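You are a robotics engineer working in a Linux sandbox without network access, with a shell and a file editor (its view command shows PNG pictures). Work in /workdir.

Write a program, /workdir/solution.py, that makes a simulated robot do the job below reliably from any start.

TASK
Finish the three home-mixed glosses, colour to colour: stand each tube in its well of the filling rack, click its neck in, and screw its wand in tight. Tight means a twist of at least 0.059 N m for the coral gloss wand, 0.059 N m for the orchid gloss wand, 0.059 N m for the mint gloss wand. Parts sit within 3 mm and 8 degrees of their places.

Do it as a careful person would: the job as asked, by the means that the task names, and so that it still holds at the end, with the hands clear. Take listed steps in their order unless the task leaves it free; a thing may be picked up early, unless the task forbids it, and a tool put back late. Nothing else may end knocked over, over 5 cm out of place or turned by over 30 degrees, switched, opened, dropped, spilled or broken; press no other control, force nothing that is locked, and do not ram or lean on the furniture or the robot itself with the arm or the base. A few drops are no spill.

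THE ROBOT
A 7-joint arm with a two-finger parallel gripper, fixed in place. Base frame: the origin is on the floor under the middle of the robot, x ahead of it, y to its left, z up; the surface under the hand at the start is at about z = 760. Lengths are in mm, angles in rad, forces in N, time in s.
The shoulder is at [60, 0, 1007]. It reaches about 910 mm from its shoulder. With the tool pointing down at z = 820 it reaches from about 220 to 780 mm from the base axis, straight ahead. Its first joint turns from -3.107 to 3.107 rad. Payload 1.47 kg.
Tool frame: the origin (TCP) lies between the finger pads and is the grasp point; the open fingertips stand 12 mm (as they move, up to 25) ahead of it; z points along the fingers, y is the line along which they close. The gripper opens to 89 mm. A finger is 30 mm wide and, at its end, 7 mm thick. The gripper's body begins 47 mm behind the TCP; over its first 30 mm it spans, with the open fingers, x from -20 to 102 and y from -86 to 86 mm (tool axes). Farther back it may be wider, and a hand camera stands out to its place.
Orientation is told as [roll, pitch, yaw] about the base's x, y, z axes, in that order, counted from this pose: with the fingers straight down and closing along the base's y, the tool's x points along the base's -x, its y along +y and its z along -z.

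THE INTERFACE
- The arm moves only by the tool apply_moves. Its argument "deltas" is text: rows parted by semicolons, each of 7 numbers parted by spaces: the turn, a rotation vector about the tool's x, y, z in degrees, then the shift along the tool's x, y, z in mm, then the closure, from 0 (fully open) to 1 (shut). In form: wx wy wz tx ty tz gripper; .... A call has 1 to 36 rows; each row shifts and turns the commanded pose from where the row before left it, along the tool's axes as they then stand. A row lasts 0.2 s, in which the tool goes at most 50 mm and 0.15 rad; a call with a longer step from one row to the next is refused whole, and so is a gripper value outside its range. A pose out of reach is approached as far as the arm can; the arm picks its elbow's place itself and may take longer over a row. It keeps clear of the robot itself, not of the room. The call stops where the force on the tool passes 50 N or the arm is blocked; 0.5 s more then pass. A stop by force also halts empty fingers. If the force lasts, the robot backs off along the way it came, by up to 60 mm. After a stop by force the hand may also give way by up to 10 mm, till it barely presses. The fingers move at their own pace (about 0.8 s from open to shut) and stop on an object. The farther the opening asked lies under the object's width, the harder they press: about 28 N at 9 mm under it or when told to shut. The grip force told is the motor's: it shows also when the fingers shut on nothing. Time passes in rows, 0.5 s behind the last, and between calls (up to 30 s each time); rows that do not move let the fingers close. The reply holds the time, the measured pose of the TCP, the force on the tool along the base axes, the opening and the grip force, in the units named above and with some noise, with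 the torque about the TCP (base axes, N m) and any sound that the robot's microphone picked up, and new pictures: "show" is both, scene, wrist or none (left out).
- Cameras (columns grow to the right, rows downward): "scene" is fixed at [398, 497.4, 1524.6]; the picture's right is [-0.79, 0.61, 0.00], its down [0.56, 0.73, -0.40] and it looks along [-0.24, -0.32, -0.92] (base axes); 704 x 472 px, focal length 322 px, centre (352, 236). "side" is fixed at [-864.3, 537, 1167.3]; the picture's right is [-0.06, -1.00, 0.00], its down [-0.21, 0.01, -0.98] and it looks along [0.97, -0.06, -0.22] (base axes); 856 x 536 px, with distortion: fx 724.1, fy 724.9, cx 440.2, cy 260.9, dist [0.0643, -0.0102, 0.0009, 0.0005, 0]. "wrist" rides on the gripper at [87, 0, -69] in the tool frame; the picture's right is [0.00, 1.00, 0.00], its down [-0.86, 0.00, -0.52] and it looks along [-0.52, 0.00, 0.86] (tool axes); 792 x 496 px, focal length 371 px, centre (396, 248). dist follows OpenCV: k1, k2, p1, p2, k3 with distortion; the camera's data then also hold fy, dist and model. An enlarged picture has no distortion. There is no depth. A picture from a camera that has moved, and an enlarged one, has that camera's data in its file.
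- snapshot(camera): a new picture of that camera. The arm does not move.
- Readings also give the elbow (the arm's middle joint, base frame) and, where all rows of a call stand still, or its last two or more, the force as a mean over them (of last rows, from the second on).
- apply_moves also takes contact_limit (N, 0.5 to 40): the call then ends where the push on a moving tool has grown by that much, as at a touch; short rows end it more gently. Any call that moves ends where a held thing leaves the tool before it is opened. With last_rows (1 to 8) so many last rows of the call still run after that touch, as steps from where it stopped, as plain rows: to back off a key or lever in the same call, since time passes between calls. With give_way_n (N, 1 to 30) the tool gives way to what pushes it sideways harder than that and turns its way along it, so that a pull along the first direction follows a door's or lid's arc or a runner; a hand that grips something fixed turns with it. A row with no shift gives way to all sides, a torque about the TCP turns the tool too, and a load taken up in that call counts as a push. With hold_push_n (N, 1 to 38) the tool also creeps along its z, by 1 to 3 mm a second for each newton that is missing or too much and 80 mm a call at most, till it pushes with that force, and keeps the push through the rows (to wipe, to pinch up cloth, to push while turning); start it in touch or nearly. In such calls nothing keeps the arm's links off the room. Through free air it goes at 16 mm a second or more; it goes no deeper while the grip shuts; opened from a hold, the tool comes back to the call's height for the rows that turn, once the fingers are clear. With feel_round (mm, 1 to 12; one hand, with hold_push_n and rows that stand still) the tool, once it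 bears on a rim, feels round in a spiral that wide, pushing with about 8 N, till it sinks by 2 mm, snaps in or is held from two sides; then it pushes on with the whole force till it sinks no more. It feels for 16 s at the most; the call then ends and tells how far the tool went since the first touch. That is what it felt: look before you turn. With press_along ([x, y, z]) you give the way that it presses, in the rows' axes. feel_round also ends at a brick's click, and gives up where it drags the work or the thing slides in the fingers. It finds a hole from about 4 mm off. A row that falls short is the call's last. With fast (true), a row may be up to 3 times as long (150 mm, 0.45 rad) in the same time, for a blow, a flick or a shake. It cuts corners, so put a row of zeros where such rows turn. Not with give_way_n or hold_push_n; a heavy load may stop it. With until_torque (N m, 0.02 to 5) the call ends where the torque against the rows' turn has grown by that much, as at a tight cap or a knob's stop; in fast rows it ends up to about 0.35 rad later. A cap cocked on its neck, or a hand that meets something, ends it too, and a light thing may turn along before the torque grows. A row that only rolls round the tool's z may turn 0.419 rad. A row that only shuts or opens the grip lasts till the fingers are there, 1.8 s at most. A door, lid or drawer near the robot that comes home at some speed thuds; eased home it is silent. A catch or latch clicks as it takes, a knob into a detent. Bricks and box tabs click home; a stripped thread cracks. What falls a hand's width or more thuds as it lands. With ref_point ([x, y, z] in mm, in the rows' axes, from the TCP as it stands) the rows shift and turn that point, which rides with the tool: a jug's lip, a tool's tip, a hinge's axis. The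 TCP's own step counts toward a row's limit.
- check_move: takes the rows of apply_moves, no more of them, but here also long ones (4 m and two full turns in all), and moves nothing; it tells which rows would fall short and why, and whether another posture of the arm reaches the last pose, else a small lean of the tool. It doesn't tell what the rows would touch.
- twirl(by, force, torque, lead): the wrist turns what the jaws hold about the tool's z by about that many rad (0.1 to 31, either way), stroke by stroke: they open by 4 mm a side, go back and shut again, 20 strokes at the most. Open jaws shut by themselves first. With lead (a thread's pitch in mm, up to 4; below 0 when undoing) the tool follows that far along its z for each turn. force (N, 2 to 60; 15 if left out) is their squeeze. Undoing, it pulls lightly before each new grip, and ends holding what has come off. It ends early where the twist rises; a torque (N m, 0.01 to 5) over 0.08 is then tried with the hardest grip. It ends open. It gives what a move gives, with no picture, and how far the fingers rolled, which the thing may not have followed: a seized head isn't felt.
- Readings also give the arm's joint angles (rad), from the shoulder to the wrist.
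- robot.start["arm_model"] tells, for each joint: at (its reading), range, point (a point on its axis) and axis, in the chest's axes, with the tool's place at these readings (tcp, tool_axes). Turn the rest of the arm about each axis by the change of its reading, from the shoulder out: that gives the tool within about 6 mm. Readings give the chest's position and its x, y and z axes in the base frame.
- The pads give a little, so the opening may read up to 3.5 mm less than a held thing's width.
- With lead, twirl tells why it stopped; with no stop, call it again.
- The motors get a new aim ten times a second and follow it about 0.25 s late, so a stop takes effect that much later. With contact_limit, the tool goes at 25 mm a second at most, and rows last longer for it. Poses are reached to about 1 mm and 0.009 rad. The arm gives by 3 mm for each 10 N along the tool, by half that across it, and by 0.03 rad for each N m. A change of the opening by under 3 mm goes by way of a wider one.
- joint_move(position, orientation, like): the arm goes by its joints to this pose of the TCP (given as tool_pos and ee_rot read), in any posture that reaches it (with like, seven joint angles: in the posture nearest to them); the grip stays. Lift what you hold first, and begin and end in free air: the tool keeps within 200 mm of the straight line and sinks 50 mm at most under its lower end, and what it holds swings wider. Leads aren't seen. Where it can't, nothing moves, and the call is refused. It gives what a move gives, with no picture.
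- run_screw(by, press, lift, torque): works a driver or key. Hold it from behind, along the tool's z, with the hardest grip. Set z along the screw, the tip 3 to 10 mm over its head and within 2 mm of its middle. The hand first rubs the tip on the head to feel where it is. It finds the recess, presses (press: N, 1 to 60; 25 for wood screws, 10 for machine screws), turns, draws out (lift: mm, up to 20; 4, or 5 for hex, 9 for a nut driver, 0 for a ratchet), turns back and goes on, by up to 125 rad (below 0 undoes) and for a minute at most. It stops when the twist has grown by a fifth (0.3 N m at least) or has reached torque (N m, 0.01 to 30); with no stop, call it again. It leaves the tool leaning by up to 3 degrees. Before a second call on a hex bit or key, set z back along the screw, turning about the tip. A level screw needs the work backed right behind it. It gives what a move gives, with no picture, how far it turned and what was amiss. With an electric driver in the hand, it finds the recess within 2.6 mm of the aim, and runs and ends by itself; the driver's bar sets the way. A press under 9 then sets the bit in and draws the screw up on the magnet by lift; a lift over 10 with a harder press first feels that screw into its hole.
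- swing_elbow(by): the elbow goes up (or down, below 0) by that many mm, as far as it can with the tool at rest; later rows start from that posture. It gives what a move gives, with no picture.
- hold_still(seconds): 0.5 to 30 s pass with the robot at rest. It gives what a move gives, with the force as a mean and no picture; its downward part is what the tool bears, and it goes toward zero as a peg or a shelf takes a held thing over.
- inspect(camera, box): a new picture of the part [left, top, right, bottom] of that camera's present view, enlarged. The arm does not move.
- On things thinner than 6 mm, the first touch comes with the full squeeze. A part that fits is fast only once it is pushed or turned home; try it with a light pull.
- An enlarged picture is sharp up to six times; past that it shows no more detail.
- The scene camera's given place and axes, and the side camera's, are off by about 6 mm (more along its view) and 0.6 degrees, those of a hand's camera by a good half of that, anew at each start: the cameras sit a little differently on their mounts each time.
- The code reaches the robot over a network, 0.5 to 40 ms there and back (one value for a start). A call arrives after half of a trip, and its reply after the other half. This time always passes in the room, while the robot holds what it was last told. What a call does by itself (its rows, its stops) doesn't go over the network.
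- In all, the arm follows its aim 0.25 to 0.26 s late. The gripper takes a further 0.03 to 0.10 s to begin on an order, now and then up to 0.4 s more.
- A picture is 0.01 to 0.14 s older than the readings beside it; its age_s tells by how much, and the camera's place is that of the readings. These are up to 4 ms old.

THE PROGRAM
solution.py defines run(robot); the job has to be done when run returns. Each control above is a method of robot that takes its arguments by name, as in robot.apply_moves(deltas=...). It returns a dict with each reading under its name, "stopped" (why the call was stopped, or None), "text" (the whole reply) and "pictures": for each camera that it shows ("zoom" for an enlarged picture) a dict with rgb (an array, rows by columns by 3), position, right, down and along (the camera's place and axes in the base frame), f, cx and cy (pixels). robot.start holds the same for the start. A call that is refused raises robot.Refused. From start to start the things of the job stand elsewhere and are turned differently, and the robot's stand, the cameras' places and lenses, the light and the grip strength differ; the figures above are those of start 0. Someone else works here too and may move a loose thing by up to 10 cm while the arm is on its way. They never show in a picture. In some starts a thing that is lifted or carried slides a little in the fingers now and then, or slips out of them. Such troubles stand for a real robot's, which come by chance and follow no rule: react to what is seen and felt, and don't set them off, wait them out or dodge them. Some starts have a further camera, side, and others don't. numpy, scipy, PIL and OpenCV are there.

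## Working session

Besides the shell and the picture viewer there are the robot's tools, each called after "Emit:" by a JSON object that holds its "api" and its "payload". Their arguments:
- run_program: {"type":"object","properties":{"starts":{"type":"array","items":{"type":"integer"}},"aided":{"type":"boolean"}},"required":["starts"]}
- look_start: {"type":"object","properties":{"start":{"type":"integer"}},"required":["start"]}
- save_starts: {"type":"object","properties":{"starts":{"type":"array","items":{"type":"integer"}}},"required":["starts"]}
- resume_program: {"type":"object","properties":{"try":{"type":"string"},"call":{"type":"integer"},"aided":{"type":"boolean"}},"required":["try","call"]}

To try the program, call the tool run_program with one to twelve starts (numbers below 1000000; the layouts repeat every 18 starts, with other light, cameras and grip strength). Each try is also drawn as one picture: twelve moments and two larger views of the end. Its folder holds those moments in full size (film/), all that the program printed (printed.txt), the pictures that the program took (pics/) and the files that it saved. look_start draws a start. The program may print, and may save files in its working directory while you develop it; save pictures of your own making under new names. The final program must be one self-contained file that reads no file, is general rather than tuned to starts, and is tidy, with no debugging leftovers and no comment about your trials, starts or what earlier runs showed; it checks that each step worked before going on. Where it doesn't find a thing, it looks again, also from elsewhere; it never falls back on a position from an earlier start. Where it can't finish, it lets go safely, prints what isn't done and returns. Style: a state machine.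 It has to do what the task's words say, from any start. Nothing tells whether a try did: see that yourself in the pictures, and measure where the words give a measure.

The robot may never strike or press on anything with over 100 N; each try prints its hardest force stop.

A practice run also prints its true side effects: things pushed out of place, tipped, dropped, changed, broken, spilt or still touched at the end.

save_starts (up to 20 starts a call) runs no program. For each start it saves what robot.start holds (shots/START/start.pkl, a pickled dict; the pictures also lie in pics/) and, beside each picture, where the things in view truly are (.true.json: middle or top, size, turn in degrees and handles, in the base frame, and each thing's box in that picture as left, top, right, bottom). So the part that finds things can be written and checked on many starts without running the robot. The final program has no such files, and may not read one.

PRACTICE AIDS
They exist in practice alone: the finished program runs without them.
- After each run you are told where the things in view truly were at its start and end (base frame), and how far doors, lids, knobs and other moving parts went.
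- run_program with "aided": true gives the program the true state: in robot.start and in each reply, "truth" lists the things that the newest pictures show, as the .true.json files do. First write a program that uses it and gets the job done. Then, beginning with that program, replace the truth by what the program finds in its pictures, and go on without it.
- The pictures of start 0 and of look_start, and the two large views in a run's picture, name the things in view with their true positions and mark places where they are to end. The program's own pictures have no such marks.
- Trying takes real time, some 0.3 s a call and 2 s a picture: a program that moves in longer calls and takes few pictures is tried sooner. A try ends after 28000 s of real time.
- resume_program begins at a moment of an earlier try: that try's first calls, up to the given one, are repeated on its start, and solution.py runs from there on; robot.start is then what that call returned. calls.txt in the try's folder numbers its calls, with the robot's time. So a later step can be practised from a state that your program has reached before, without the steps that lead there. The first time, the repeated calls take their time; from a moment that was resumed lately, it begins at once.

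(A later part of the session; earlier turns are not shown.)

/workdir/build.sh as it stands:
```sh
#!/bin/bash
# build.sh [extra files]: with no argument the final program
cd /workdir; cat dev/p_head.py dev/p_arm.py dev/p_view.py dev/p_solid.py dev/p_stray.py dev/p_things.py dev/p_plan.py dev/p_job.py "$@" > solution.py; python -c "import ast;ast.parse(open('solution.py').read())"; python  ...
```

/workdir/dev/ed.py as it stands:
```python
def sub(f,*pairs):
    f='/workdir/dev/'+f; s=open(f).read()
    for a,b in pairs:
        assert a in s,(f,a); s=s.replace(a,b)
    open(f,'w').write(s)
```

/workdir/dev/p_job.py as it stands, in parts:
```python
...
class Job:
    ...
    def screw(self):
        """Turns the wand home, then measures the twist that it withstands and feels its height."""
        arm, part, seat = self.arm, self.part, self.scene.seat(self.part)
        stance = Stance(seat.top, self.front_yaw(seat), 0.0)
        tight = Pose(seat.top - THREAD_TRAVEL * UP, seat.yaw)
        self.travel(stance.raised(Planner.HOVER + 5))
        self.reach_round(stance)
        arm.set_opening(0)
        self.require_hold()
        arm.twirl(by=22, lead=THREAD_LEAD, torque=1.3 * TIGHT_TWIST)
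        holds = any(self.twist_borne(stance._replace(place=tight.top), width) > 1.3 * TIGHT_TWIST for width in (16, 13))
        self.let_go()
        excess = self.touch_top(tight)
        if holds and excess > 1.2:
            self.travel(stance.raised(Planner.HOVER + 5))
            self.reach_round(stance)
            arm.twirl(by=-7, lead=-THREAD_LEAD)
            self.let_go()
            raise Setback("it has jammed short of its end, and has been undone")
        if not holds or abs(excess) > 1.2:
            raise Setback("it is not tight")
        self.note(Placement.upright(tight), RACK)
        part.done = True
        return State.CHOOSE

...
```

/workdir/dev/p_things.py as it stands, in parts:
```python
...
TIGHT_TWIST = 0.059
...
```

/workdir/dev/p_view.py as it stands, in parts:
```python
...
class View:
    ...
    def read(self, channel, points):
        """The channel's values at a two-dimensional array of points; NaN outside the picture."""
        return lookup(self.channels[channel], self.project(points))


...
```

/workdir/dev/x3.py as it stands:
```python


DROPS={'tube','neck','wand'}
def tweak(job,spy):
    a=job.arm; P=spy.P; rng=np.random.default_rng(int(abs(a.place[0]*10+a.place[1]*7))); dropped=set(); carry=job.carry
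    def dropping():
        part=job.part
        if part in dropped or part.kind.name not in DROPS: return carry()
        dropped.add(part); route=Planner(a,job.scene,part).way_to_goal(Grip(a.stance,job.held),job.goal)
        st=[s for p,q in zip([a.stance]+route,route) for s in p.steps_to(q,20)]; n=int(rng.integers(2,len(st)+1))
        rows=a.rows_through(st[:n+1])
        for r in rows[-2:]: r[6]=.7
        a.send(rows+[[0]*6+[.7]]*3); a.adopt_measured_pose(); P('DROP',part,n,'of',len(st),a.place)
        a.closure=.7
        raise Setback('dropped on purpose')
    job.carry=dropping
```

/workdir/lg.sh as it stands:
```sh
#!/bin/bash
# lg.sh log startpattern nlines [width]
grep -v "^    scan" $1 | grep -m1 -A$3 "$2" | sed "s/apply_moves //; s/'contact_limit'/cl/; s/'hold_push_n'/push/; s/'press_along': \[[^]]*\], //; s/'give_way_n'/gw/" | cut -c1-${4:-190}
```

Emit:
{"api": "run_program", "payload": {"starts": [7,11,13,15]}}

```text
start 7: the program ran to its end; ended at 700 s after 405 calls; force stops 0; side effects: none; picture: runs/016_start7/film.png
truly, at the start (base frame, mm): coral gloss tube middle [213.0, 561.0, 795.0], turned -32.0 degrees; orchid gloss tube middle [261.0, 531.0, 795.0], turned -32.0 degrees; mint gloss tube middle [165.0, 590.0, 795.0], turned -32.0 degrees; coral gloss neck middle [231.0, 484.0, 782.0], turned -32.0 degrees; coral gloss wand middle [536.0, 236.0, 815.0], turned -42.0 degrees; orchid gloss neck middle [136.0, 543.0, 782.0], turned -32.0 degrees; orchid gloss wand middle [618.0, 159.0, 815.0], turned -42.0 degrees; mint gloss neck middle [184.0, 513.0, 782.0], turned -32.0 degrees; mint gloss wand middle [577.0, 197.0, 815.0], turned -42.0 degrees; wand block middle [577.0, 197.0, 791.0], turned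 -43.0 degrees; filling rack middle [392.0, 393.0, 777.0], turned -45.0 degrees
truly, at the end (base frame, mm): coral gloss tube middle [355.0, 443.0, 797.0], turned -48.0 degrees; orchid gloss tube middle [399.0, 399.0, 797.0], turned -47.0 degrees; mint gloss tube middle [443.0, 355.0, 797.0], turned -48.0 degrees; coral gloss neck middle [355.0, 443.0, 832.0], turned -48.0 degrees; coral gloss wand middle [355.0, 443.0, 831.0], turned -42.0 degrees; orchid gloss neck middle [399.0, 399.0, 832.0], turned -49.0 degrees; orchid gloss wand middle [399.0, 399.0, 831.0], turned -48.0 degrees; mint gloss neck middle [443.0, 355.0, 832.0], turned -49.0 degrees; mint gloss wand middle [443.0, 355.0, 831.0], turned -49.0 degrees; filling rack middle [392.0, 393.0, 777.0], turned -45.0 degrees; nude lip gloss middle [597.0, 364.0, 767.0], turned -129.0 degrees; wand block middle [577.0, 198.0, 791.0], turned -43.0 degrees; nude lip gloss wand middle [612.0, 352.0, 767.0], turned -129.0 degrees; slim cherry lipstick middle [577.0, 513.0, 766.0], turned 23.0 degrees; clear lip gloss middle [641.0, 426.0, 767.0], turned -139.0 degrees; coral lip gloss wand middle [659.0, 428.0, 767.0], turned 41.0 degrees
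All three glosses are finished.

start 11: the program ran to its end; ended at 665 s after 395 calls; force stops 0; side effects: none; picture: runs/016_start11/film.png
truly, at the start (base frame, mm): coral gloss tube middle [306.0, 485.0, 795.0], turned -31.0 degrees; orchid gloss tube middle [354.0, 457.0, 795.0], turned -31.0 degrees; mint gloss tube middle [258.0, 514.0, 795.0], turned -31.0 degrees; coral gloss neck middle [325.0, 408.0, 782.0], turned -31.0 degrees; coral gloss wand middle [613.0, 214.0, 815.0], turned -55.0 degrees; orchid gloss neck middle [229.0, 466.0, 782.0], turned -31.0 degrees; orchid gloss wand middle [676.0, 121.0, 815.0], turned -55.0 degrees; mint gloss neck middle [277.0, 437.0, 782.0], turned -31.0 degrees; mint gloss wand middle [645.0, 167.0, 815.0], turned -55.0 degrees; filling rack middle [463.0, 322.0, 777.0], turned -45.0 degrees; wand block middle [645.0, 167.0, 791.0], turned -56.0 degrees; nude lip gloss middle [668.0, 293.0, 767.0], turned -129.0 degrees; tube board middle [291.0, 461.0, 768.0], turned -31.0 degrees; nude lip gloss wand middle [683.0, 281.0, 767.0], turned -129.0 degrees; slim cherry lipstick middle [648.0, 442.0, 766.0], turned 23.0 degrees; clear lip gloss middle [711.0, 356.0, 767.0], turned -139.0 degrees
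truly, at the end (base frame, mm): coral gloss tube middle [426.0, 372.0, 797.0], turned -48.0 degrees; orchid gloss tube middle [470.0, 328.0, 797.0], turned -48.0 degrees; mint gloss tube middle [513.0, 284.0, 797.0], turned -48.0 degrees; coral gloss neck middle [426.0, 372.0, 832.0], turned -48.0 degrees; coral gloss wand middle [426.0, 372.0, 831.0], turned -50.0 degrees; orchid gloss neck middle [470.0, 328.0, 832.0], turned -49.0 degrees; orchid gloss wand middle [470.0, 328.0, 831.0], turned -48.0 degrees; mint gloss neck middle [513.0, 284.0, 832.0], turned -49.0 degrees; mint gloss wand middle [513.0, 284.0, 831.0], turned -63.0 degrees; filling rack middle [463.0, 322.0, 777.0], turned -45.0 degrees; wand block middle [644.0, 168.0, 791.0], turned -56.0 degrees; nude lip gloss middle [668.0, 293.0, 767.0], turned -129.0 degrees; nude lip gloss wand middle [683.0, 281.0, 767.0], turned -129.0 degrees; slim cherry lipstick middle [648.0, 442.0, 766.0], turned 23.0 degrees; clear lip gloss middle [711.0, 356.0, 767.0], turned -139.0 degrees; coral lip gloss wand middle [730.0, 357.0, 767.0], turned 41.0 degrees
All three glosses are finished.

start 13: the program ran to its end; ended at 694 s after 409 calls; force stops 0; side effects: none; picture: runs/016_start13/film.png
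truly, at the start (base frame, mm): coral gloss tube middle [357.0, 585.0, 795.0], turned -48.0 degrees; orchid gloss tube middle [395.0, 543.0, 795.0], turned -48.0 degrees; mint gloss tube middle [320.0, 626.0, 795.0], turned -48.0 degrees; coral gloss neck middle [354.0, 505.0, 782.0], turned -48.0 degrees; coral gloss wand middle [607.0, 315.0, 815.0], turned -43.0 degrees; orchid gloss neck middle [278.0, 588.0, 782.0], turned -48.0 degrees; orchid gloss wand middle [688.0, 236.0, 815.0], turned -43.0 degrees; mint gloss neck middle [316.0, 547.0, 782.0], turned -48.0 degrees; mint gloss wand middle [648.0, 275.0, 815.0], turned -43.0 degrees; wand block middle [647.0, 275.0, 791.0], turned -44.0 degrees
truly, at the end (base frame, mm): coral gloss tube middle [461.0, 478.0, 797.0], turned -48.0 degrees; orchid gloss tube middle [505.0, 434.0, 797.0], turned -48.0 degrees; mint gloss tube middle [549.0, 391.0, 797.0], turned -48.0 degrees; coral gloss neck middle [461.0, 478.0, 832.0], turned -49.0 degrees; coral gloss wand middle [461.0, 478.0, 831.0], turned -48.0 degrees; orchid gloss neck middle [505.0, 434.0, 832.0], turned -49.0 degrees; orchid gloss wand middle [505.0, 434.0, 831.0], turned -48.0 degrees; mint gloss neck middle [549.0, 391.0, 832.0], turned -50.0 degrees; mint gloss wand middle [549.0, 391.0, 831.0], turned -48.0 degrees; filling rack middle [498.0, 428.0, 777.0], turned -45.0 degrees; wand block middle [648.0, 276.0, 791.0], turned -44.0 degrees; nude lip gloss middle [703.0, 399.0, 767.0], turned -129.0 degrees; nude lip gloss wand middle [718.0, 387.0, 767.0], turned -129.0 degrees; slim cherry lipstick middle [683.0, 548.0, 766.0], turned 23.0 degrees; clear lip gloss middle [747.0, 462.0, 767.0], turned -139.0 degrees; coral lip gloss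 wand middle [765.0, 464.0, 767.0], turned 41.0 degrees
All three glosses are finished.

start 15: the program ran to its end; ended at 668 s after 391 calls; force stops 0; side effects: none; picture: runs/016_start15/film.png
truly, at the start (base frame, mm): coral gloss tube middle [226.0, 546.0, 795.0], turned -31.0 degrees; orchid gloss tube middle [274.0, 517.0, 795.0], turned -31.0 degrees; mint gloss tube middle [179.0, 575.0, 795.0], turned -31.0 degrees; coral gloss neck middle [245.0, 469.0, 782.0], turned -31.0 degrees; coral gloss wand middle [519.0, 260.0, 815.0], turned -26.0 degrees; orchid gloss neck middle [149.0, 528.0, 782.0], turned -31.0 degrees; orchid gloss wand middle [619.0, 210.0, 815.0], turned -26.0 degrees; mint gloss neck middle [197.0, 498.0, 782.0], turned -31.0 degrees; mint gloss wand middle [569.0, 235.0, 815.0], turned -26.0 degrees; tube board middle [212.0, 522.0, 768.0], turned -31.0 degrees; filling rack middle [392.0, 393.0, 777.0], turned -45.0 degrees; peach mini lip gloss middle [408.0, 639.0, 767.0], turned 6.0 degrees; swatch tile middle [194.0, 838.0, 763.0], turned -42.0 degrees
truly, at the end (base frame, mm): coral gloss tube middle [355.0, 443.0, 797.0], turned -48.0 degrees; orchid gloss tube middle [399.0, 399.0, 797.0], turned -48.0 degrees; mint gloss tube middle [442.0, 355.0, 797.0], turned -48.0 degrees; coral gloss neck middle [355.0, 443.0, 832.0], turned -48.0 degrees; coral gloss wand middle [355.0, 443.0, 831.0], turned -33.0 degrees; orchid gloss neck middle [399.0, 399.0, 832.0], turned -49.0 degrees; orchid gloss wand middle [399.0, 399.0, 831.0], turned -47.0 degrees; mint gloss neck middle [442.0, 355.0, 832.0], turned -48.0 degrees; mint gloss wand middle [442.0, 355.0, 831.0], turned -48.0 degrees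; filling rack middle [392.0, 393.0, 777.0], turned -45.0 degrees; wand block middle [568.0, 235.0, 791.0], turned -27.0 degrees; nude lip gloss middle [597.0, 364.0, 767.0], turned -129.0 degrees; nude lip gloss wand middle [612.0, 352.0, 767.0], turned -129.0 degrees; slim cherry lipstick middle [577.0, 513.0, 766.0], turned 23.0 degrees; clear lip gloss middle [641.0, 426.0, 767.0], turned -139.0 degrees; coral lip gloss wand middle [659.0, 428.0, 767.0], turned 41.0 degrees
All three glosses are finished.
```

```bash
cd /workdir; for r in runs/016_*; do echo $r; grep "twist_borne\|touch_top\|SETBACK\|find_fixture\|MOVED\|crack" $r/log.txt | awk '{printf "%s %s; ", $1,$2}'; echo; grep -c "cl\|contact_limit" $r/log.txt; done; ./lg.sh runs/016_start7/log.txt "locate_tube" 50 170
```

```text
runs/016_start11
find_fixture view; find_fixture view; touch_top 0.064; touch_top 0.014; touch_top -0.176; touch_top 0.124; touch_top -0.156; touch_top 0.164; twist_borne 0.121; touch_top -0.686; twist_borne 0.130; touch_top -0.656; twist_borne 0.129; touch_top -0.316; 
33
runs/016_start13
find_fixture view; find_fixture view; touch_top -0.355; touch_top -0.225; touch_top -0.045; touch_top -0.155; touch_top 0.335; touch_top 0.175; twist_borne 0.108; touch_top -0.535; twist_borne 0.076; twist_borne 0.135; touch_top -0.835; twist_borne 0.103; touch_top -0.325; 
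33
runs/016_start15
find_fixture view; find_fixture view; touch_top -0.234; touch_top -0.434; touch_top -0.164; touch_top -0.324; touch_top 0.016; touch_top 0.036; twist_borne 0.170; touch_top -0.534; twist_borne 0.159; touch_top -0.724; twist_borne 0.171; touch_top -0.794; 
35
runs/016_start7
find_fixture view; find_fixture view; touch_top 0.085; touch_top 0.215; touch_top 0.425; touch_top 0.525; touch_top 0.815; touch_top 0.355; twist_borne 0.148; touch_top -0.205; twist_borne 0.149; touch_top -0.475; twist_borne 0.111; touch_top -0.225; 
39
locate_tube_coral t 63.7 # 41
    fit (Pose([212.78 560.66 823.89],-33.3), 0.969)  
    see_upright Pose([212.78 560.66 823.89],-33.3)  
plan_tube_coral t 66.5 # 44
    grip ([212.7799 560.6625 826.3948], -2.151, 0.000) goal ([354.7853 442.8356 796.8948], -2.356, 0.000, True) lean 0
grasp_tube_coral t 66.5 # 45
  #48 {cl: 4} t 73.9 [213.0, 559.8, 827.0] F [0.0, -0.3, -0.3] op 37.7   
carry_tube_coral t 75.7 # 50
insert_tube_coral t 81.0 # 53
    see_held None  Pl([ 0.7 -0.   3.5],ax[ 0.  0. -1.])
  #59 {cl: 3} t 89.7 [353.5, 442.3, 829.5] F [0.2, -0.3, 0.2] op 22.0  stopped in row 12: TOUCH 
check_tube_coral t 92.0 # 61
    fit (Pose([353.97 443.08 825.89],-46.3), 0.844)  
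    see_upright Pose([353.97 443.08 825.89],-46.3)  
  #67 {cl: 5} t 100.8 [352.5, 442.6, 850.3] F [-0.8, -0.8, 0.6] op 0.0  stopped in row 9: TOUCH 
    touch_top 0.085  
choose_tube_coral t 102.7 # 69
locate_tube_orchid t 102.7 # 69
    fit (Pose([260.55 531.22 823.89],-33.8), 0.938)  
    see_upright Pose([260.55 531.22 823.89],-33.8)  
plan_tube_orchid t 105.5 # 72
    grip ([260.5459 531.2191 826.3948], -2.161, 0.000) goal ([398.6387 399.0078 796.8948], -2.356, 0.000, True) lean 0
grasp_tube_orchid t 105.5 # 73
  #76 {cl: 4} t 112.3 [260.8, 531.9, 826.1] F [0.0, 0.7, 0.2] op 37.9   
carry_tube_orchid t 114.1 # 78
insert_tube_orchid t 119.4 # 81
    see_held None  Pl([-0.7  0.   2.5],ax[ 0.002  0.    -1.   ])
  #87 {cl: 3} t 126.2 [399.0, 399.5, 852.1] F [0.6, 0.4, -0.6] op 22.1  stopped in row 4: TOUCH 
  #88 {push: 8, gw: 1} t 128.8 [399.1, 399.7, 828.4] F [-1.7, -2.9, 8.1] op 22.1   
check_tube_orchid t 131.3 # 90
    fit (Pose([398.57 399.48 825.89],-47.2), 0.969)  
    see_upright Pose([398.57 399.48 825.89],-47.2)  
  #96 {cl: 5} t 139.8 [399.4, 399.7, 850.4] F [-0.4, 0.4, 0.7] op 0.2  stopped in row 9: TOUCH 
    touch_top 0.215  
choose_tube_orchid t 141.7 # 98
locate_tube_mint t 141.7 # 98
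    fit (Pose([165.52 590.16 823.89],-33.9), 0.781)  
    see_upright Pose([165.52 590.16 823.89],-33.9)  
plan_tube_mint t 145.3 # 101
    grip ([165.5223 590.1646 826.3948], -2.162, 0.000) goal ([442.4922 355.18   796.8948], -2.356, 0.000, True) lean 0
grasp_tube_mint t 145.3 # 102
  #105 {cl: 4} t 151.8 [166.8, 589.3, 825.4] F [0.0, -0.5, -0.6] op 37.9   
carry_tube_mint t 153.7 # 107
insert_tube_mint t 160.7 # 110
    see_held None  Pl([ 0.1 -0.   1.8],ax[-0.002  0.    -1.   ])
  #116 {cl: 3} t 167.7 [443.4, 356.9, 852.0] F [-0.7, -0.7, -0.6] op 22.1  stopped in row 4: TOUCH 
  #117 {push: 8, gw: 1} t 170.3 [442.3, 355.5, 827.9] F [0.7, 0.2, 0.0] op 22.1   
check_tube_mint t 172.6 # 119
    fit (Pose([441.83 355.02 825.89],-46.8), 0.938)  
    see_upright Pose([441.83 355.02 825.89],-46.8)  
  #126 {cl: 5} t 182.3 [442.1, 355.1, 850.4] F [-0.1, -0.6, 1.4] op 0.1  stopped in row 12: TOUCH 
```

View /workdir/runs/016_start7/film.png

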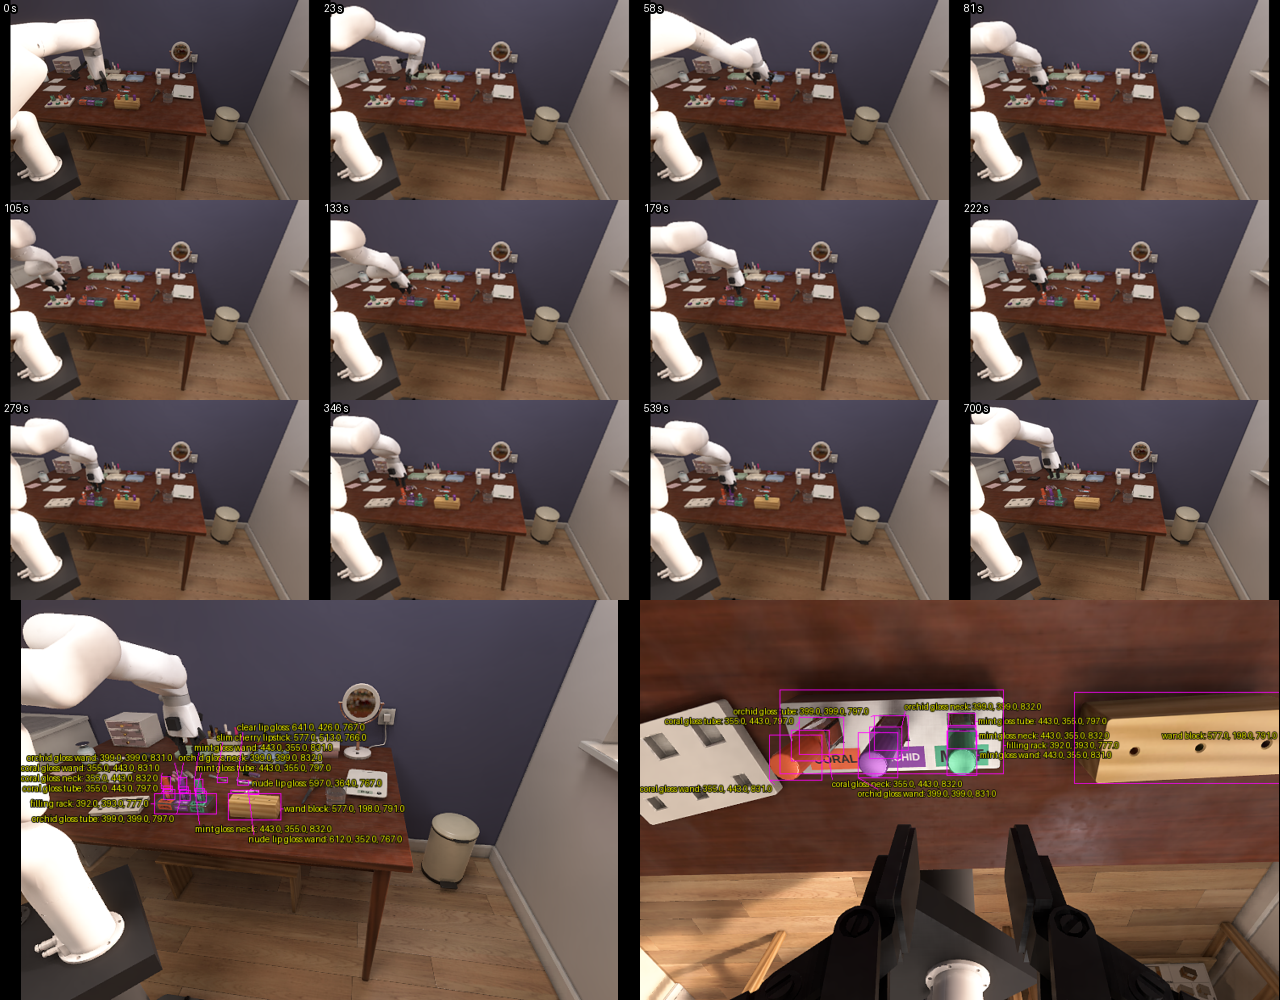

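```bash
cd /workdir && python3 - <<'E'
exec(open('/workdir/dev/ed.py').read())
sub('p_job.py',('''> 1.3 * TIGHT_TWIST for width in (16, 13))''','''> 1.4 * TIGHT_TWIST for width in (15, 11))'''))
E
./build.sh dev/hook.py dev/x3.py
```

```text
1532 solution.py
```

Emit:
{"api": "run_program", "payload": {"starts": [0,3], "aided": true}}

```text
start 0: the program ran to its end; ended at 1513 s after 811 calls; force stops 0; side effects: none; picture: runs/017_start0/film.png
truly, at the start (base frame, mm): coral gloss tube middle [126.0, 585.0, 795.0], turned -19.0 degrees; orchid gloss tube middle [179.0, 567.0, 795.0], turned -19.0 degrees; mint gloss tube middle [73.0, 603.0, 795.0], turned -19.0 degrees; coral gloss neck middle [161.0, 514.0, 782.0], turned -19.0 degrees; coral gloss wand middle [453.0, 295.0, 815.0], turned -38.0 degrees; orchid gloss neck middle [55.0, 550.0, 782.0], turned -19.0 degrees; orchid gloss wand middle [540.0, 224.0, 815.0], turned -38.0 degrees; mint gloss neck middle [108.0, 532.0, 782.0], turned -19.0 degrees; mint gloss wand middle [497.0, 259.0, 815.0], turned -38.0 degrees; tube board middle [117.0, 558.0, 768.0], turned -19.0 degrees; filling rack middle [322.0, 393.0, 777.0], turned -45.0 degrees
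truly, at the end (base frame, mm): coral gloss tube middle [284.0, 443.0, 797.0], turned -48.0 degrees; orchid gloss tube middle [328.0, 399.0, 797.0], turned 42.0 degrees; mint gloss tube middle [372.0, 355.0, 797.0], turned -138.0 degrees; coral gloss neck middle [284.0, 443.0, 832.0], turned -138.0 degrees; coral gloss wand middle [284.0, 443.0, 831.0], turned -33.0 degrees; orchid gloss neck middle [328.0, 399.0, 832.0], turned -140.0 degrees; orchid gloss wand middle [328.0, 399.0, 831.0], turned -35.0 degrees; mint gloss neck middle [372.0, 355.0, 832.0], turned -50.0 degrees; mint gloss wand middle [372.0, 355.0, 831.0], turned -49.0 degrees; filling rack middle [322.0, 393.0, 777.0], turned -45.0 degrees; wand block middle [497.0, 259.0, 791.0], turned -39.0 degrees; nude lip gloss middle [526.0, 364.0, 767.0], turned -129.0 degrees; nude lip gloss wand middle [541.0, 352.0, 767.0], turned -129.0 degrees; slim cherry lipstick middle [506.0, 513.0, 766.0], turned 23.0 degrees; clear lip gloss middle [570.0, 426.0, 767.0], turned -139.0 degrees; coral lip gloss wand middle [588.0, 428.0, 767.0], turned 41.0 degrees
carry, the coral tube: dropped on purpose
carry, the orchid tube: dropped on purpose
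carry, the mint tube: dropped on purpose
carry, the coral neck: dropped on purpose
carry, the orchid neck: dropped on purpose
carry, the mint neck: dropped on purpose
carry, the coral wand: dropped on purpose
carry, the orchid wand: dropped on purpose
carry, the mint wand: dropped on purpose
All three glosses are finished.

start 3: the program ran to its end; ended at 3036 s after 1875 calls; force stops 0; side effects: mix coral wand on the floor; picture: runs/017_start3/film.png
truly, at the start (base frame, mm): coral gloss tube middle [294.0, 567.0, 795.0], turned -28.0 degrees; orchid gloss tube middle [343.0, 541.0, 795.0], turned -28.0 degrees; mint gloss tube middle [244.0, 593.0, 795.0], turned -28.0 degrees; coral gloss neck middle [317.0, 491.0, 782.0], turned -28.0 degrees; coral gloss wand middle [558.0, 248.0, 815.0], turned -38.0 degrees; orchid gloss neck middle [218.0, 543.0, 782.0], turned -28.0 degrees; orchid gloss wand middle [646.0, 177.0, 815.0], turned -38.0 degrees; mint gloss neck middle [268.0, 517.0, 782.0], turned -28.0 degrees; mint gloss wand middle [602.0, 212.0, 815.0], turned -38.0 degrees; tube board middle [281.0, 542.0, 768.0], turned -28.0 degrees; filling rack middle [463.0, 393.0, 777.0], turned -45.0 degrees
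truly, at the end (base frame, mm): coral gloss tube middle [426.0, 443.0, 797.0], turned -45.0 degrees; orchid gloss tube middle [470.0, 399.0, 797.0], turned 45.0 degrees; mint gloss tube middle [514.0, 356.0, 797.0], turned 45.0 degrees; coral gloss neck middle [426.0, 443.0, 832.0], turned -47.0 degrees; coral gloss wand middle [866.0, 1017.0, 11.0], turned 10.0 degrees; orchid gloss neck middle [470.0, 399.0, 832.0], turned -46.0 degrees; orchid gloss wand middle [492.0, 241.0, 771.0], turned -47.0 degrees; mint gloss neck middle [514.0, 356.0, 832.0], turned 44.0 degrees; mint gloss wand middle [465.0, 305.0, 805.0], turned 0.0 degrees; filling rack middle [463.0, 393.0, 777.0], turned -45.0 degrees; wand block middle [602.0, 212.0, 791.0], turned -39.0 degrees; nude lip gloss middle [668.0, 364.0, 767.0], turned -129.0 degrees; nude lip gloss wand middle [682.0, 352.0, 767.0], turned -129.0 degrees; clear lip gloss middle [711.0, 427.0, 767.0], turned -139.0 degrees; slim cherry lipstick middle [647.0, 513.0, 766.0], turned 23.0 degrees; coral lip gloss wand middle [730.0, 428.0, 767.0], turned 41.0 degrees
carry, the coral tube: dropped on purpose
carry, the orchid tube: dropped on purpose
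carry, the mint tube: dropped on purpose
carry, the coral neck: dropped on purpose
carry, the orchid neck: dropped on purpose
carry, the mint neck: dropped on purpose
carry, the coral wand: dropped on purpose
search, the coral wand: it is not to be seen
search, the coral wand: it is not to be seen
search, the coral wand: it is not to be seen
search, the coral wand: it is not to be seen
search, the coral wand: it is not to be seen
search, the coral wand: it is not to be seen
search, the coral wand: it is not to be seen
search, the coral wand: it is not to be seen
search, the coral wand: it is not to be seen
search, the coral wand: it is not to be seen
carry, the orchid wand: dropped on purpose
grasp, the orchid wand: the fingers met something on the way down
grasp, the orchid wand: the fingers met something on the way down
grasp, the orchid wand: the fingers met something on the way down
grasp, the orchid wand: the fingers met something on the way down
grasp, the orchid wand: the fingers met something on the way down
grasp, the orchid wand: the fingers met something on the way down
grasp, the orchid wand: the fingers met something on the way down
grasp, the orchid wand: the fingers met something on the way down
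grasp, the orchid wand: the fingers met something on the way down
grasp, the orchid wand: the fingers met something on the way down
carry, the mint wand: dropped on purpose
plan, the mint wand: the hand finds no way to move it
plan, the mint wand: the hand finds no way to move it
plan, the mint wand: the hand finds no way to move it
plan, the mint wand: the hand finds no way to move it
plan, the mint wand: the hand finds no way to move it
plan, the mint wand: the hand finds no way to move it
plan, the mint wand: the hand finds no way to move it
plan, the mint wand: the hand finds no way to move it
plan, the mint wand: the hand finds no way to move it
plan, the mint wand: the hand finds no way to move it
Not done: the coral wand, the orchid wand, the mint wand
```

```bash
cd /workdir; for r in runs/017_start0 runs/017_start3; do echo $r; grep -v "^    scan\|^    fit\|^  check\|#[0-9]* apply\|^choose\|^insert\|^grasp\|^check\|^click\|^carry\|^regroup\|^locate\|^plan\|^set_down\|find_fixture\|see_upright\|see_held\|touch_top\|find_placement\|SETBACK dropped" $r/log.txt | cut -c1-210 | head -75; done
```

```text
runs/017_start0
survey t 0.0 # 0
calibrate t 15.9 # 9
    calibrate ([ 0.6362  0.3334 -6.0825 -0.0035  0.0055  0.0005], Pose([321.52 392.47 794.1 ],-45.0), 0.833)  
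    grip ([125.9399 584.3381 826.5982], -1.900, 0.000) goal ([284.0196 442.6559 797.0982], -2.356, 0.000, True) lean 0
DROP the coral tube 3 of 17 [125.7 584.3 896.1]
    grip ([125.8039 584.4512 826.5982], -1.874, 0.000) goal ([283.9873 442.3284 797.0982], -2.356, 0.000, True) lean 0
    grip ([179.133  566.231  826.5982], -1.931, 0.000) goal ([327.8227 398.4826 797.0982], -2.356, 0.000, True) lean 0
DROP the orchid tube 3 of 18 [179.7 565.7 898.5]
search_tube_orchid t 150.8 # 113
    patches [[190.0, 528.0, 785.0]]  
    patches [[191.0, 528.0, 785.0]]  
    see_stray Pl([208.5 506.8 787.4],ax[ 0.645 -0.765 -0.001]) true [189.0, 529.0, 787.0] top 798.0 yaw 40.0 tilt 90 
    grip ([203.9981 512.1618 802.9045], -0.870, 0.000) goal ([247.3497 318.0546 771.0982], -0.532, 1.571, False) lean -0
    patches [[243.0, 320.0, 771.0]]  
    see_stray Pl([272.9 303.4 771.1],ax[ 0.864 -0.503  0.007]) true [247.0, 319.0, 771.0] top 782.0 yaw 60.0 tilt 90 
    grip ([264.9904 308.05   790.1795], -3.669, -0.524) goal ([247.3497 318.0546 789.0982], -3.402, 0.000, False) lean 60
    patches [[247.0, 318.0, 789.0]]  
    see_stray Pl([246.9 318.5 817.8],ax[-0.008 -0.004  1.   ]) true [247.0, 319.0, 789.0] top 818.0 yaw 75.0 tilt 0 
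    grip ([246.9433 318.3321 820.2579], -1.835, 0.000) goal ([327.8358 398.7886 797.0982], -2.355, 0.000, True) lean 0
    grip ([ 73.2799 602.4211 826.5982], -1.958, 0.000) goal ([371.7438 355.0154 797.0982], -2.355, 0.000, True) lean 0
DROP the mint tube 14 of 26 [237.4 466.5 898.4]
search_tube_mint t 420.0 # 238
    patches [[245.0, 518.0, 785.0], [603.0, 490.0, 785.0]]  
    patches [[244.0, 519.0, 785.0]]  
    see_stray Pl([229.1 542.  773.6],ax[-0.582  0.813  0.024]) true [246.0, 517.0, 771.0] top 782.0 yaw 36.0 tilt 90 
    grip ([232.4016 537.3735 790.4573], -0.950, -0.524) goal ([247.2131 318.1139 789.0982], -3.402, 0.000, False) lean 59
    patches [[260.0, 315.0, 789.0]]  
    see_stray Pl([259.1 314.9 818. ],ax[-0.029  0.009  1.   ]) true [259.0, 315.0, 789.0] top 818.0 yaw -105.0 tilt 0 
  joint_move [2.225, -0.681, -1.117, 2.241, -0.672, 0.904, 0.12] -> [1.075, 0.005, -0.113, 1.881, 0.005, 1.253, -0.002]
    grip ([259.0759 314.5582 820.5451], -1.854, 0.000) goal ([371.5947 355.1171 797.0982], -2.354, 0.000, True) lean 0
    grip ([160.7768 513.0931 802.7982], -1.900, 0.000) goal ([284.193  443.0913 832.0982], -2.349, 0.000, True) lean 0
DROP the coral neck 8 of 13 [238.1 469.9 872.3]
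search_neck_coral t 628.8 # 341
    patches [[203.0, 485.0, 785.0], [591.0, 408.0, 785.0]]  
    patches [[205.0, 485.0, 785.0], [599.0, 409.0, 785.0]]  
    patches [[203.0, 486.0, 785.0]]  
    see_stray Pl([188.  493.3 780.4],ax[-0.802  0.349  0.485]) true [198.0, 489.0, 773.0] top 791.0 yaw -24.0 tilt 51 
    grip ([193.4533 490.9148 796.0467], -0.408, -0.524) goal ([247.337  318.0326 774.0982], -2.878, 0.000, False) lean 31
    patches [[254.0, 327.0, 774.0], [259.0, 313.0, 774.0]]  
    see_stray Pl([249.9 319.1 788.4],ax[0.004 0.004 1.   ]) true [250.0, 319.0, 774.0] top 788.0 yaw -164.0 tilt 0 
  joint_move [1.785, -0.25, -0.929, 2.138, 0.171, 0.941, -1.082] -> [1.068, 0.005, -0.143, 1.883, -0.003, 1.253, 0.003]
    grip ([249.883  318.9999 795.0638], -2.866, 0.000) goal ([284.3485 443.0006 832.0982], -2.349, 0.000, True) lean 0
    grip ([ 55.1776 549.167  802.7982], -1.901, 0.000) goal ([327.5579 399.3006 832.0982], -2.374, 0.000, True) lean 0
DROP the orchid neck 11 of 22 [174.5 484.6 894.2]
search_neck_orchid t 833.0 # 447
    patches [[146.0, 497.0, 785.0]]  
    patches [[147.0, 489.0, 785.0], [135.0, 497.0, 785.0], [156.0, 500.0, 785.0], [144.0, 509.0, 785.0]]  
    see_stray Pl([145.8 498.7 804. ],ax[-0.028  0.011  1.   ]) true [146.0, 499.0, 790.0] top 804.0 yaw -31.0 tilt 0 
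    grip ([145.906  498.6256 810.6614], -0.543, 0.000) goal ([327.348  399.3543 832.0982], -2.374, 0.000, True) lean 0
    grip ([108.3804 530.9009 802.7982], -1.901, 0.000) goal ([371.8631 355.5597 832.0982], -2.386, 0.000, True) lean 0
DROP the mint neck 16 of 22 [304.9 399.4 894.2]
search_neck_mint t 957.1 # 517
    patches [[286.0, 411.0, 785.0]]  
    patches [[292.0, 415.0, 785.0], [280.0, 404.0, 785.0], [281.0, 427.0, 785.0]]  
    see_stray Pl([281.2 414.8 821.9],ax[-0.021  0.004  1.   ]) true [281.0, 415.0, 808.0] top 822.0 yaw -42.0 tilt 0 
    grip ([275.9885 408.9074 828.6314], -2.302, 0.000) goal ([371.9774 355.3688 832.0982], -2.387, 0.000, True) lean 0
  joint_move [1.454, 0.005, -0.606, 1.881, 0.005, 1.253, 0.089] -> [1.449, 0.007, -0.602, 1.881, 0.005, 1.255, -0.002]
    grip ([453.2893 294.9657 859.5982], -2.258, 0.000) goal ([284.6999 442.6359 836.0982], -2.088, 0.000, True) lean 0
DROP the coral wand 4 of 17 [453.3 294.7 947.9]
  joint_move [1.424, 0.002, -0.782, 1.887, 0.002, 1.248, -0.244] -> [1.412, 0.014, -0.773, 1.876, 0.009, 1.258, -0.003]
    grip ([452.4116 294.4052 859.5982], -2.258, 0.000) goal ([284.6092 443.0488 836.0982], -2.087, 0.000, True) lean 0
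screw_wand_coral t 1108.0 # 609
  #614 twirl {'by': 22, 'lead': 2.0, 'torque': 0.0767} t 1171.4 [283.9, 442.8, 876.7] F [-0.8, 0.2, 0.5] op 31.4  the twist at the wrist rose to the torque asked for 
    twist_borne 0.162  
    grip ([540.156  223.4244 859.5982], -2.258, 0.000) goal ([327.8078 399.4021 836.0982], -2.111, 0.000, True) lean 0
DROP the orchid wand 3 of 21 [540.5 223.3 927. ]
  joint_move [1.232, 0.005, -0.799, 1.885, 0.009, 1.251, -0.457] -> [1.211, 0.007, -0.782, 1.883, 0.01, 1.253, -0.009]
    grip ([539.9367 223.4854 859.5982], -2.258, 0.000) goal ([328.1    399.1841 836.0982], -2.113, 0.000, True) lean 0
screw_wand_orchid t 1273.3 # 697
  #702 twirl {'by': 22, 'lead': 2.0, 'torque': 0.0767} t 1328.4 [328.2, 398.7, 875.4] F [-0.2, -0.9, 0.2] op 32.0  the twist at the wrist rose to the torque asked for 
    twist_borne 0.111  
    grip ([496.5704 258.9977 859.5982], -2.258, 0.000) goal ([372.6315 355.3873 836.0982], -2.384, 0.000, True) lean 0
DROP the mint wand 5 of 14 [481.3 271.2 946.9]
  joint_move [1.567, 0.01, -0.997, 1.881, 0.007, 1.251, -0.3] -> [1.552, 0.012, -0.984, 1.881, 0.009, 1.255, -0.009]
    grip ([496.7071 260.4898 859.5982], -2.258, 0.000) goal ([372.5961 355.4886 836.0982], -2.382, 0.000, True) lean 0
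runs/017_start3
survey t 0.0 # 0
calibrate t 5.7 # 3
    calibrate ([ 2.3513 -1.8246  3.3022 -0.0041 -0.0036 -0.0122], Pose([462.89 392.57 794.13],-44.9), 1.000)  
    grip ([292.9397 566.9229 826.6327], -2.068, 0.000) goal ([425.3688 442.7451 797.1327], -2.355, 0.000, True) lean 0
DROP the coral tube 13 of 16 [427.4 442.  899. ]
search_tube_coral t 80.3 # 61
    patches [[400.0, 466.0, 785.0], [735.0, 408.0, 785.0]]  
    patches [[406.0, 462.0, 785.0]]  
    see_stray Pl([404.1 462.5 851.5],ax[ 0.005 -0.     1.   ]) true [404.0, 462.0, 823.0] top 852.0 yaw -36.0 tilt 0 
    grip ([403.8076 461.9023 854.0111], -2.202, 0.000) goal ([425.6448 442.6545 797.1327], -2.356, 0.000, True) lean 0
    grip ([343.2112 541.0944 826.6327], -2.107, 0.000) goal ([469.5087 398.8372 797.1327], -2.356, 0.000, True) lean 0
DROP the orchid tube 8 of 16 [403.3 468.7 900.3]
search_tube_orchid t 198.9 # 132
    patches [[360.0, 453.0, 785.0]]  
    patches [[359.0, 453.0, 785.0]]  
    see_stray Pl([336.2 427.4 771.5],ax[-0.667 -0.745 -0.   ]) true [356.0, 449.0, 771.0] top 782.0 yaw -42.0 tilt 90 
    grip ([334.1924 425.1401 787.0078], -2.301, 0.000) goal ([388.8884 318.3129 771.1327], -0.802, 1.571, False) lean -0
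    patches [[386.0, 322.0, 771.0]]  
    see_stray Pl([409.8 297.8 772.3],ax[ 0.7   -0.713  0.032]) true [389.0, 319.0, 771.0] top 782.0 yaw 44.0 tilt 90 
    grip ([404.6375 303.0999 790.0794], -3.936, -0.524) goal ([388.8884 318.3129 789.1327], -3.403, 0.000, False) lean 58
    patches [[388.0, 319.0, 789.0]]  
    see_stray Pl([387.8 319.  817.7],ax[0.002 0.008 1.   ]) true [388.0, 319.0, 789.0] top 818.0 yaw 75.0 tilt 0 
  joint_move [2.037, -0.733, -1.192, 2.185, -0.611, 0.955, -0.208] -> [0.784, 0.003, -0.089, 1.885, -0.002, 1.25, 0.002]
    grip ([387.9146 318.9974 820.1506], -1.874, 0.000) goal ([469.4402 398.9813 797.1327], -2.355, 0.000, True) lean 0
    grip ([244.0554 592.7944 826.6327], -2.105, 0.000) goal ([513.3126 355.1724 797.1327], -2.355, 0.000, True) lean 0
DROP the mint tube 23 of 24 [511.9 354.9 869.8]
search_tube_mint t 462.3 # 261
    patches [[505.0, 357.0, 785.0], [471.0, 367.0, 785.0]]  
    patches [[495.0, 360.0, 785.0]]  
    see_stray Pl([519.4 350.4 804.8],ax[ 0.948 -0.317  0.007]) true [492.0, 360.0, 805.0] top 816.0 yaw 71.0 tilt 90 
    grip ([513.3211 352.4884 824.6033], -3.465, -0.524) goal ([388.6651 318.084  789.1327], -3.402, 0.000, False) lean 60
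    patches [[389.0, 317.0, 789.0]]  
    see_stray Pl([389.1 317.1 817.6],ax[0.01  0.006 1.   ]) true [389.0, 317.0, 789.0] top 818.0 yaw 75.0 tilt 0 
  joint_move [2.538, 0.447, -2.105, 2.169, 0.796, 1.07, -1.216] -> [0.958, 0.007, -0.269, 1.88, 0.003, 1.255, -0.007]
    grip ([388.6575 317.2014 820.0776], -1.854, 0.000) goal ([513.0732 354.9975 797.1327], -2.355, 0.000, True) lean 0
    grip ([316.8029 491.0158 802.8327], -2.054, 0.000) goal ([424.8839 443.3593 832.1327], -2.388, 0.000, True) lean 0
DROP the coral neck 5 of 10 [351.4 475.1 869.8]
    grip ([317.2554 489.9764 802.8327], -2.058, 0.000) goal ([424.9963 443.6628 832.1327], -2.388, 0.000, True) lean 0
    grip ([218.4139 542.6376 802.8327], -2.060, 0.000) goal ([469.6865 399.0621 832.1327], -2.389, 0.000, True) lean 0
DROP the orchid neck 13 of 21 [367.8 457.6 894.2]
search_neck_orchid t 719.4 # 408
    patches [[338.0, 474.0, 785.0]]  
    patches [[338.0, 474.0, 785.0]]  
    see_stray Pl([337.7 474.2 803.8],ax[-0.01   0.036  0.999]) true [338.0, 474.0, 790.0] top 804.0 yaw -35.0 tilt 0 
    grip ([337.4529 474.2382 810.4605], -2.172, 0.000) goal ([469.5522 399.0346 832.1327], -2.389, 0.000, True) lean 0
    grip ([267.1314 516.1371 802.8327], -2.061, 0.000) goal ([513.4565 355.7023 832.1327], -2.389, 0.000, True) lean 0
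DROP the mint neck 10 of 22 [363.7 453.6 892.4]
search_neck_mint t 840.8 # 480
    patches [[339.0, 441.0, 785.0]]  
    patches [[339.0, 441.0, 785.0]]  
    see_stray Pl([353.3 438.  770.7],ax[ 0.983 -0.178  0.035]) true [339.0, 441.0, 771.0] top 782.0 yaw 80.0 tilt 90 
    grip ([349.8256 438.6385 786.4036], -0.181, 0.000) goal ([389.1515 318.323  771.1327], -0.802, 1.571, False) lean 2
    patches [[388.0, 319.0, 771.0]]  
    see_stray Pl([398.  308.5 770.9],ax[ 0.693 -0.72   0.027]) true [388.0, 319.0, 771.0] top 782.0 yaw 44.0 tilt 90 
    grip ([397.0041 309.5094 791.4509], -3.946, -0.524) goal ([389.1515 318.323  774.1327], -3.403, 0.000, False) lean 58
    patches [[396.0, 324.0, 774.0], [394.0, 310.0, 774.0]]  
    see_stray Pl([387.8 317.9 787.4],ax[0.013 0.026 1.   ]) true [388.0, 318.0, 774.0] top 788.0 yaw 75.0 tilt 0 
  joint_move [1.983, -0.136, -0.897, 2.037, -0.539, 1.154, 1.55] -> [1.248, 0.009, -0.368, 1.876, 0.002, 1.258, -0.005]
    grip ([388.1843 317.7411 794.1052], -1.828, 0.000) goal ([513.9793 355.6205 832.1327], -2.389, 0.000, True) lean 0
    grip ([558.6865 247.8492 859.6327], -2.249, 0.000) goal ([425.9442 443.3935 836.1327], -2.384, 0.000, True) lean 0
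DROP the coral wand 17 of 18 [424.6 442.1 948.1]
search_wand_coral t 1112.9 # 611
    patches [[734.0, 407.0, 785.0]]  
    patches [[577.0, 524.0, 785.0], [595.0, 533.0, 785.0], [591.0, 573.0, 785.0], [659.0, 401.0, 785.0], [669.0, 416.0, 785.0], [670.0, 543.0, 785.0], [691.0, 539.0, 785.0], [742.0, 408.0, 785.0]]  
    patches []  
    see_stray None true [866.0, 1017.0, 11.0] top 25.0 yaw 10.0 tilt 90 
    patches []  
    see_stray None true [866.0, 1017.0, 11.0] top 25.0 yaw 10.0 tilt 90 
    patches []  
    see_stray None true [866.0, 1017.0, 11.0] top 25.0 yaw 10.0 tilt 90 
    patches []  
    see_stray None true [866.0, 1017.0, 11.0] top 25.0 yaw 10.0 tilt 90 
    patches []  
    see_stray None true [866.0, 1017.0, 11.0] top 25.0 yaw 10.0 tilt 90 
    patches [[676.0, 549.0, 785.0], [731.0, 431.0, 785.0]]  
```

```bash
cd /workdir && grep -B6 "left the tool" runs/0*/log.txt | grep -v "scan\|fit (" | cut -c1-230 | head -50; grep -l "left the tool" runs/*/*.txt
```

```text
runs/009_start8/log.txt-coral gloss tube lean 0 moved [0. 0. 0.]
runs/009_start8/log.txt-down 32.7 [285.2, 652.3, 826.7] F [-0.9, -0.9, -0.8] op 37.7 None 
runs/009_start8/log.txt-lift 35.4 [286.0, 650.6, 875.6] F [-0.1, -0.2, 0.2] op 0.2 None 
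runs/009_start8/log.txt-   held lifted [ 0.4 -0.5 80.6] -51.0 0 op 0.2
runs/009_start8/log.txt:carry 36.2 [285.9, 650.5, 874.5] F [0.2, 0.5, -0.5] op 0.2 None stopped in row 1: the held thing left the tool; the commanded pose is 
--
runs/009_start9/log.txt-   short by 0.2
runs/009_start9/log.txt-   set {'name': 'orchid gloss tube', 'centre': [434.0, 294.0, 797.0], 'size': [22.0, 22.0, 58.0], 'yaw': -45.0, 'tilt': 0, 'foot_top_z': [768.0, 826.0]}
runs/009_start9/log.txt-mint gloss tube lean 0 moved [0. 0. 0.]
runs/009_start9/log.txt-down 79.5 [252.4, 502.6, 826.1] F [-0.3, 1.3, 0.6] op 38.4 None 
runs/009_start9/log.txt-lift 82.2 [252.5, 503.6, 876.1] F [-0.3, 0.3, -1.2] op 21.9 None 
runs/009_start9/log.txt-   held lifted [ 0.6 -0.1 31.1] -63.0 0 op 21.9
runs/009_start9/log.txt:carry 84.5 [276.4, 478.9, 904.1] F [1.7, -0.4, -0.1] op 0.0 None stopped in row 3: the held thing left the tool; the commanded pose is 
--
runs/012_start4/log.txt-    see_upright Pose([192.91 492.14 795.91],-42.9) true [193.0, 492.0, 782.0] top 796.0 yaw -43.0 tilt 0 
runs/012_start4/log.txt-grasp_neck_coral t 228.6 # 153
runs/012_start4/log.txt-  #157 apply_moves {'contact_limit': 4} t 233.9 [192.2, 492.6, 802.7] F [0.2, -0.6, -0.1] op 38.5   
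runs/012_start4/log.txt-carry_neck_coral t 235.8 # 159
runs/012_start4/log.txt:  #161 apply_moves {} t 238.0 [195.6, 491.3, 875.6] F [1.4, -0.6, -0.5] op 0.0  stopped in row 2: the held thing left the tool 
runs/012_start4/log.txt:  SETBACK the move stopped short (stopped in row 2: the held thing left the tool; the commanded pose is now the measured one)
runs/009_start8/log.txt
runs/009_start9/log.txt
runs/012_start4/log.txt
runs/012_start4/printed.txt
```

```bash
cd /workdir && ./lg.sh runs/017_start3/log.txt "DROP the orchid wand" 48 200 | grep -v "fit (\|find_fixture"; ./lg.sh runs/017_start3/log.txt "DROP the mint wand" 28 200 | grep -v "fit (\|find_fixture"; ls runs/017_start3/*search_wand_orchid* | head -8;  ls runs/017_start3/*search_wand_mint* | head -8
```

```text
DROP the orchid wand 9 of 22 [597.6 234.6 961.3]
regroup_wand_orchid t 1683.1 # 1160
choose_wand_orchid t 1684.0 # 1161
  joint_move [1.079, 0.002, -0.665, 1.89, 0.0, 1.246, -0.445] -> [1.061, 0.007, -0.651, 1.881, 0.003, 1.253, -0.002]
locate_wand_orchid t 1687.7 # 1164
    see_upright None true [472.0, 263.0, 771.0] top 782.0 yaw 133.0 tilt 90 
    see_upright None true [472.0, 263.0, 771.0] top 782.0 yaw 133.0 tilt 90 
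    see_upright None true [472.0, 263.0, 771.0] top 782.0 yaw 133.0 tilt 90 
search_wand_orchid t 1702.5 # 1179
    patches [[494.0, 278.0, 785.0]]  
    patches [[492.0, 281.0, 785.0]]  
    find_placement (Pl([505.3 294.3 770.2],ax[ 0.731  0.682 -0.009]), 0.641)  
    see_stray Pl([505.3 294.3 770.2],ax[ 0.731  0.682 -0.009]) true [472.0, 263.0, 771.0] top 782.0 yaw 133.0 tilt 90 
plan_wand_orchid t 1726.6 # 1194
  joint_move [1.513, 0.239, -1.054, 1.703, 0.195, 1.461, -0.15] -> [0.705, 0.01, -0.134, 1.874, 0.003, 1.262, 0.002]
    grip ([494.7097 284.3939 788.3205], -2.390, 0.000) goal ([388.604  318.3513 771.1327], -0.801, -1.571, False) lean 1
grasp_wand_orchid t 1752.9 # 1198
  #1202 {cl: 4} t 1762.1 [495.2, 285.6, 794.7] F [-1.6, 0.3, 0.7] op 37.6  stopped in row 5: TOUCH 
  SETBACK the fingers met something on the way down
regroup_wand_orchid t 1762.1 # 1202
choose_wand_orchid t 1762.8 # 1203
locate_wand_orchid t 1762.8 # 1203
    see_upright None true [472.0, 263.0, 771.0] top 782.0 yaw 133.0 tilt 90 
    see_upright None true [472.0, 263.0, 771.0] top 782.0 yaw 133.0 tilt 90 
    see_upright None true [472.0, 263.0, 771.0] top 782.0 yaw 133.0 tilt 90 
search_wand_orchid t 1778.3 # 1219
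    patches [[491.0, 281.0, 785.0]]  
    patches [[491.0, 281.0, 785.0]]  
    find_placement (Pl([505.2 294.4 770.1],ax[ 0.731  0.683 -0.005]), 0.641)  
    see_stray Pl([505.2 294.4 770.1],ax[ 0.731  0.683 -0.005]) true [472.0, 263.0, 771.0] top 782.0 yaw 133.0 tilt 90 
plan_wand_orchid t 1802.7 # 1234
    grip ([494.5969 284.4593 788.1655], -2.390, 0.000) goal ([388.9964 318.3597 771.1327], -0.802, -1.571, False) lean 0
grasp_wand_orchid t 1802.7 # 1235
  #1239 {cl: 4} t 1835.7 [493.5, 284.2, 794.7] F [-1.0, 0.1, -0.3] op 37.6  stopped in row 5: TOUCH 
  SETBACK the fingers met something on the way down
DROP the mint wand 12 of 14 [521.6 341.8 948. ]
regroup_wand_mint t 2418.4 # 1554
choose_wand_mint t 2419.3 # 1555
locate_wand_mint t 2419.3 # 1555
    see_upright None true [465.0, 305.0, 805.0] top 850.0 yaw 0.0 tilt 180 
    see_upright None true [465.0, 305.0, 805.0] top 850.0 yaw 0.0 tilt 180 
    see_upright None true [465.0, 305.0, 805.0] top 850.0 yaw 0.0 tilt 180 
search_wand_mint t 2433.3 # 1570
    patches [[463.0, 305.0, 785.0]]  
    patches [[464.0, 311.0, 785.0]]  
    find_placement (Pl([464.3 305.3 758.5],ax[-0.005  0.002 -1.   ]), 0.611)  
    see_stray Pl([464.3 305.3 758.5],ax[-0.005  0.002 -1.   ]) true [465.0, 305.0, 805.0] top 850.0 yaw 0.0 tilt 180 
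plan_wand_mint t 2457.7 # 1585
  joint_move [1.339, 0.162, -0.75, 1.71, 0.103, 1.45, -0.082] -> [0.817, 0.009, -0.166, 1.876, 0.002, 1.26, 0.0]
  SETBACK the hand finds no way to move it
regroup_wand_mint t 2482.7 # 1588
choose_wand_mint t 2485.0 # 1589
locate_wand_mint t 2485.0 # 1589
    see_upright None true [465.0, 305.0, 805.0] top 850.0 yaw 0.0 tilt 180 
runs/017_start3/1182_search_wand_orchid.pkl
runs/017_start3/1185_search_wand_orchid.pkl
runs/017_start3/1188_search_wand_orchid.pkl
runs/017_start3/1191_search_wand_orchid.pkl
runs/017_start3/1194_search_wand_orchid.pkl
runs/017_start3/1222_search_wand_orchid.pkl
runs/017_start3/1225_search_wand_orchid.pkl
runs/017_start3/1228_search_wand_orchid.pkl
runs/017_start3/1573_search_wand_mint.pkl
runs/017_start3/1576_search_wand_mint.pkl
runs/017_start3/1579_search_wand_mint.pkl
runs/017_start3/1582_search_wand_mint.pkl
runs/017_start3/1585_search_wand_mint.pkl
runs/017_start3/1607_search_wand_mint.pkl
runs/017_start3/1610_search_wand_mint.pkl
runs/017_start3/1613_search_wand_mint.pkl
```

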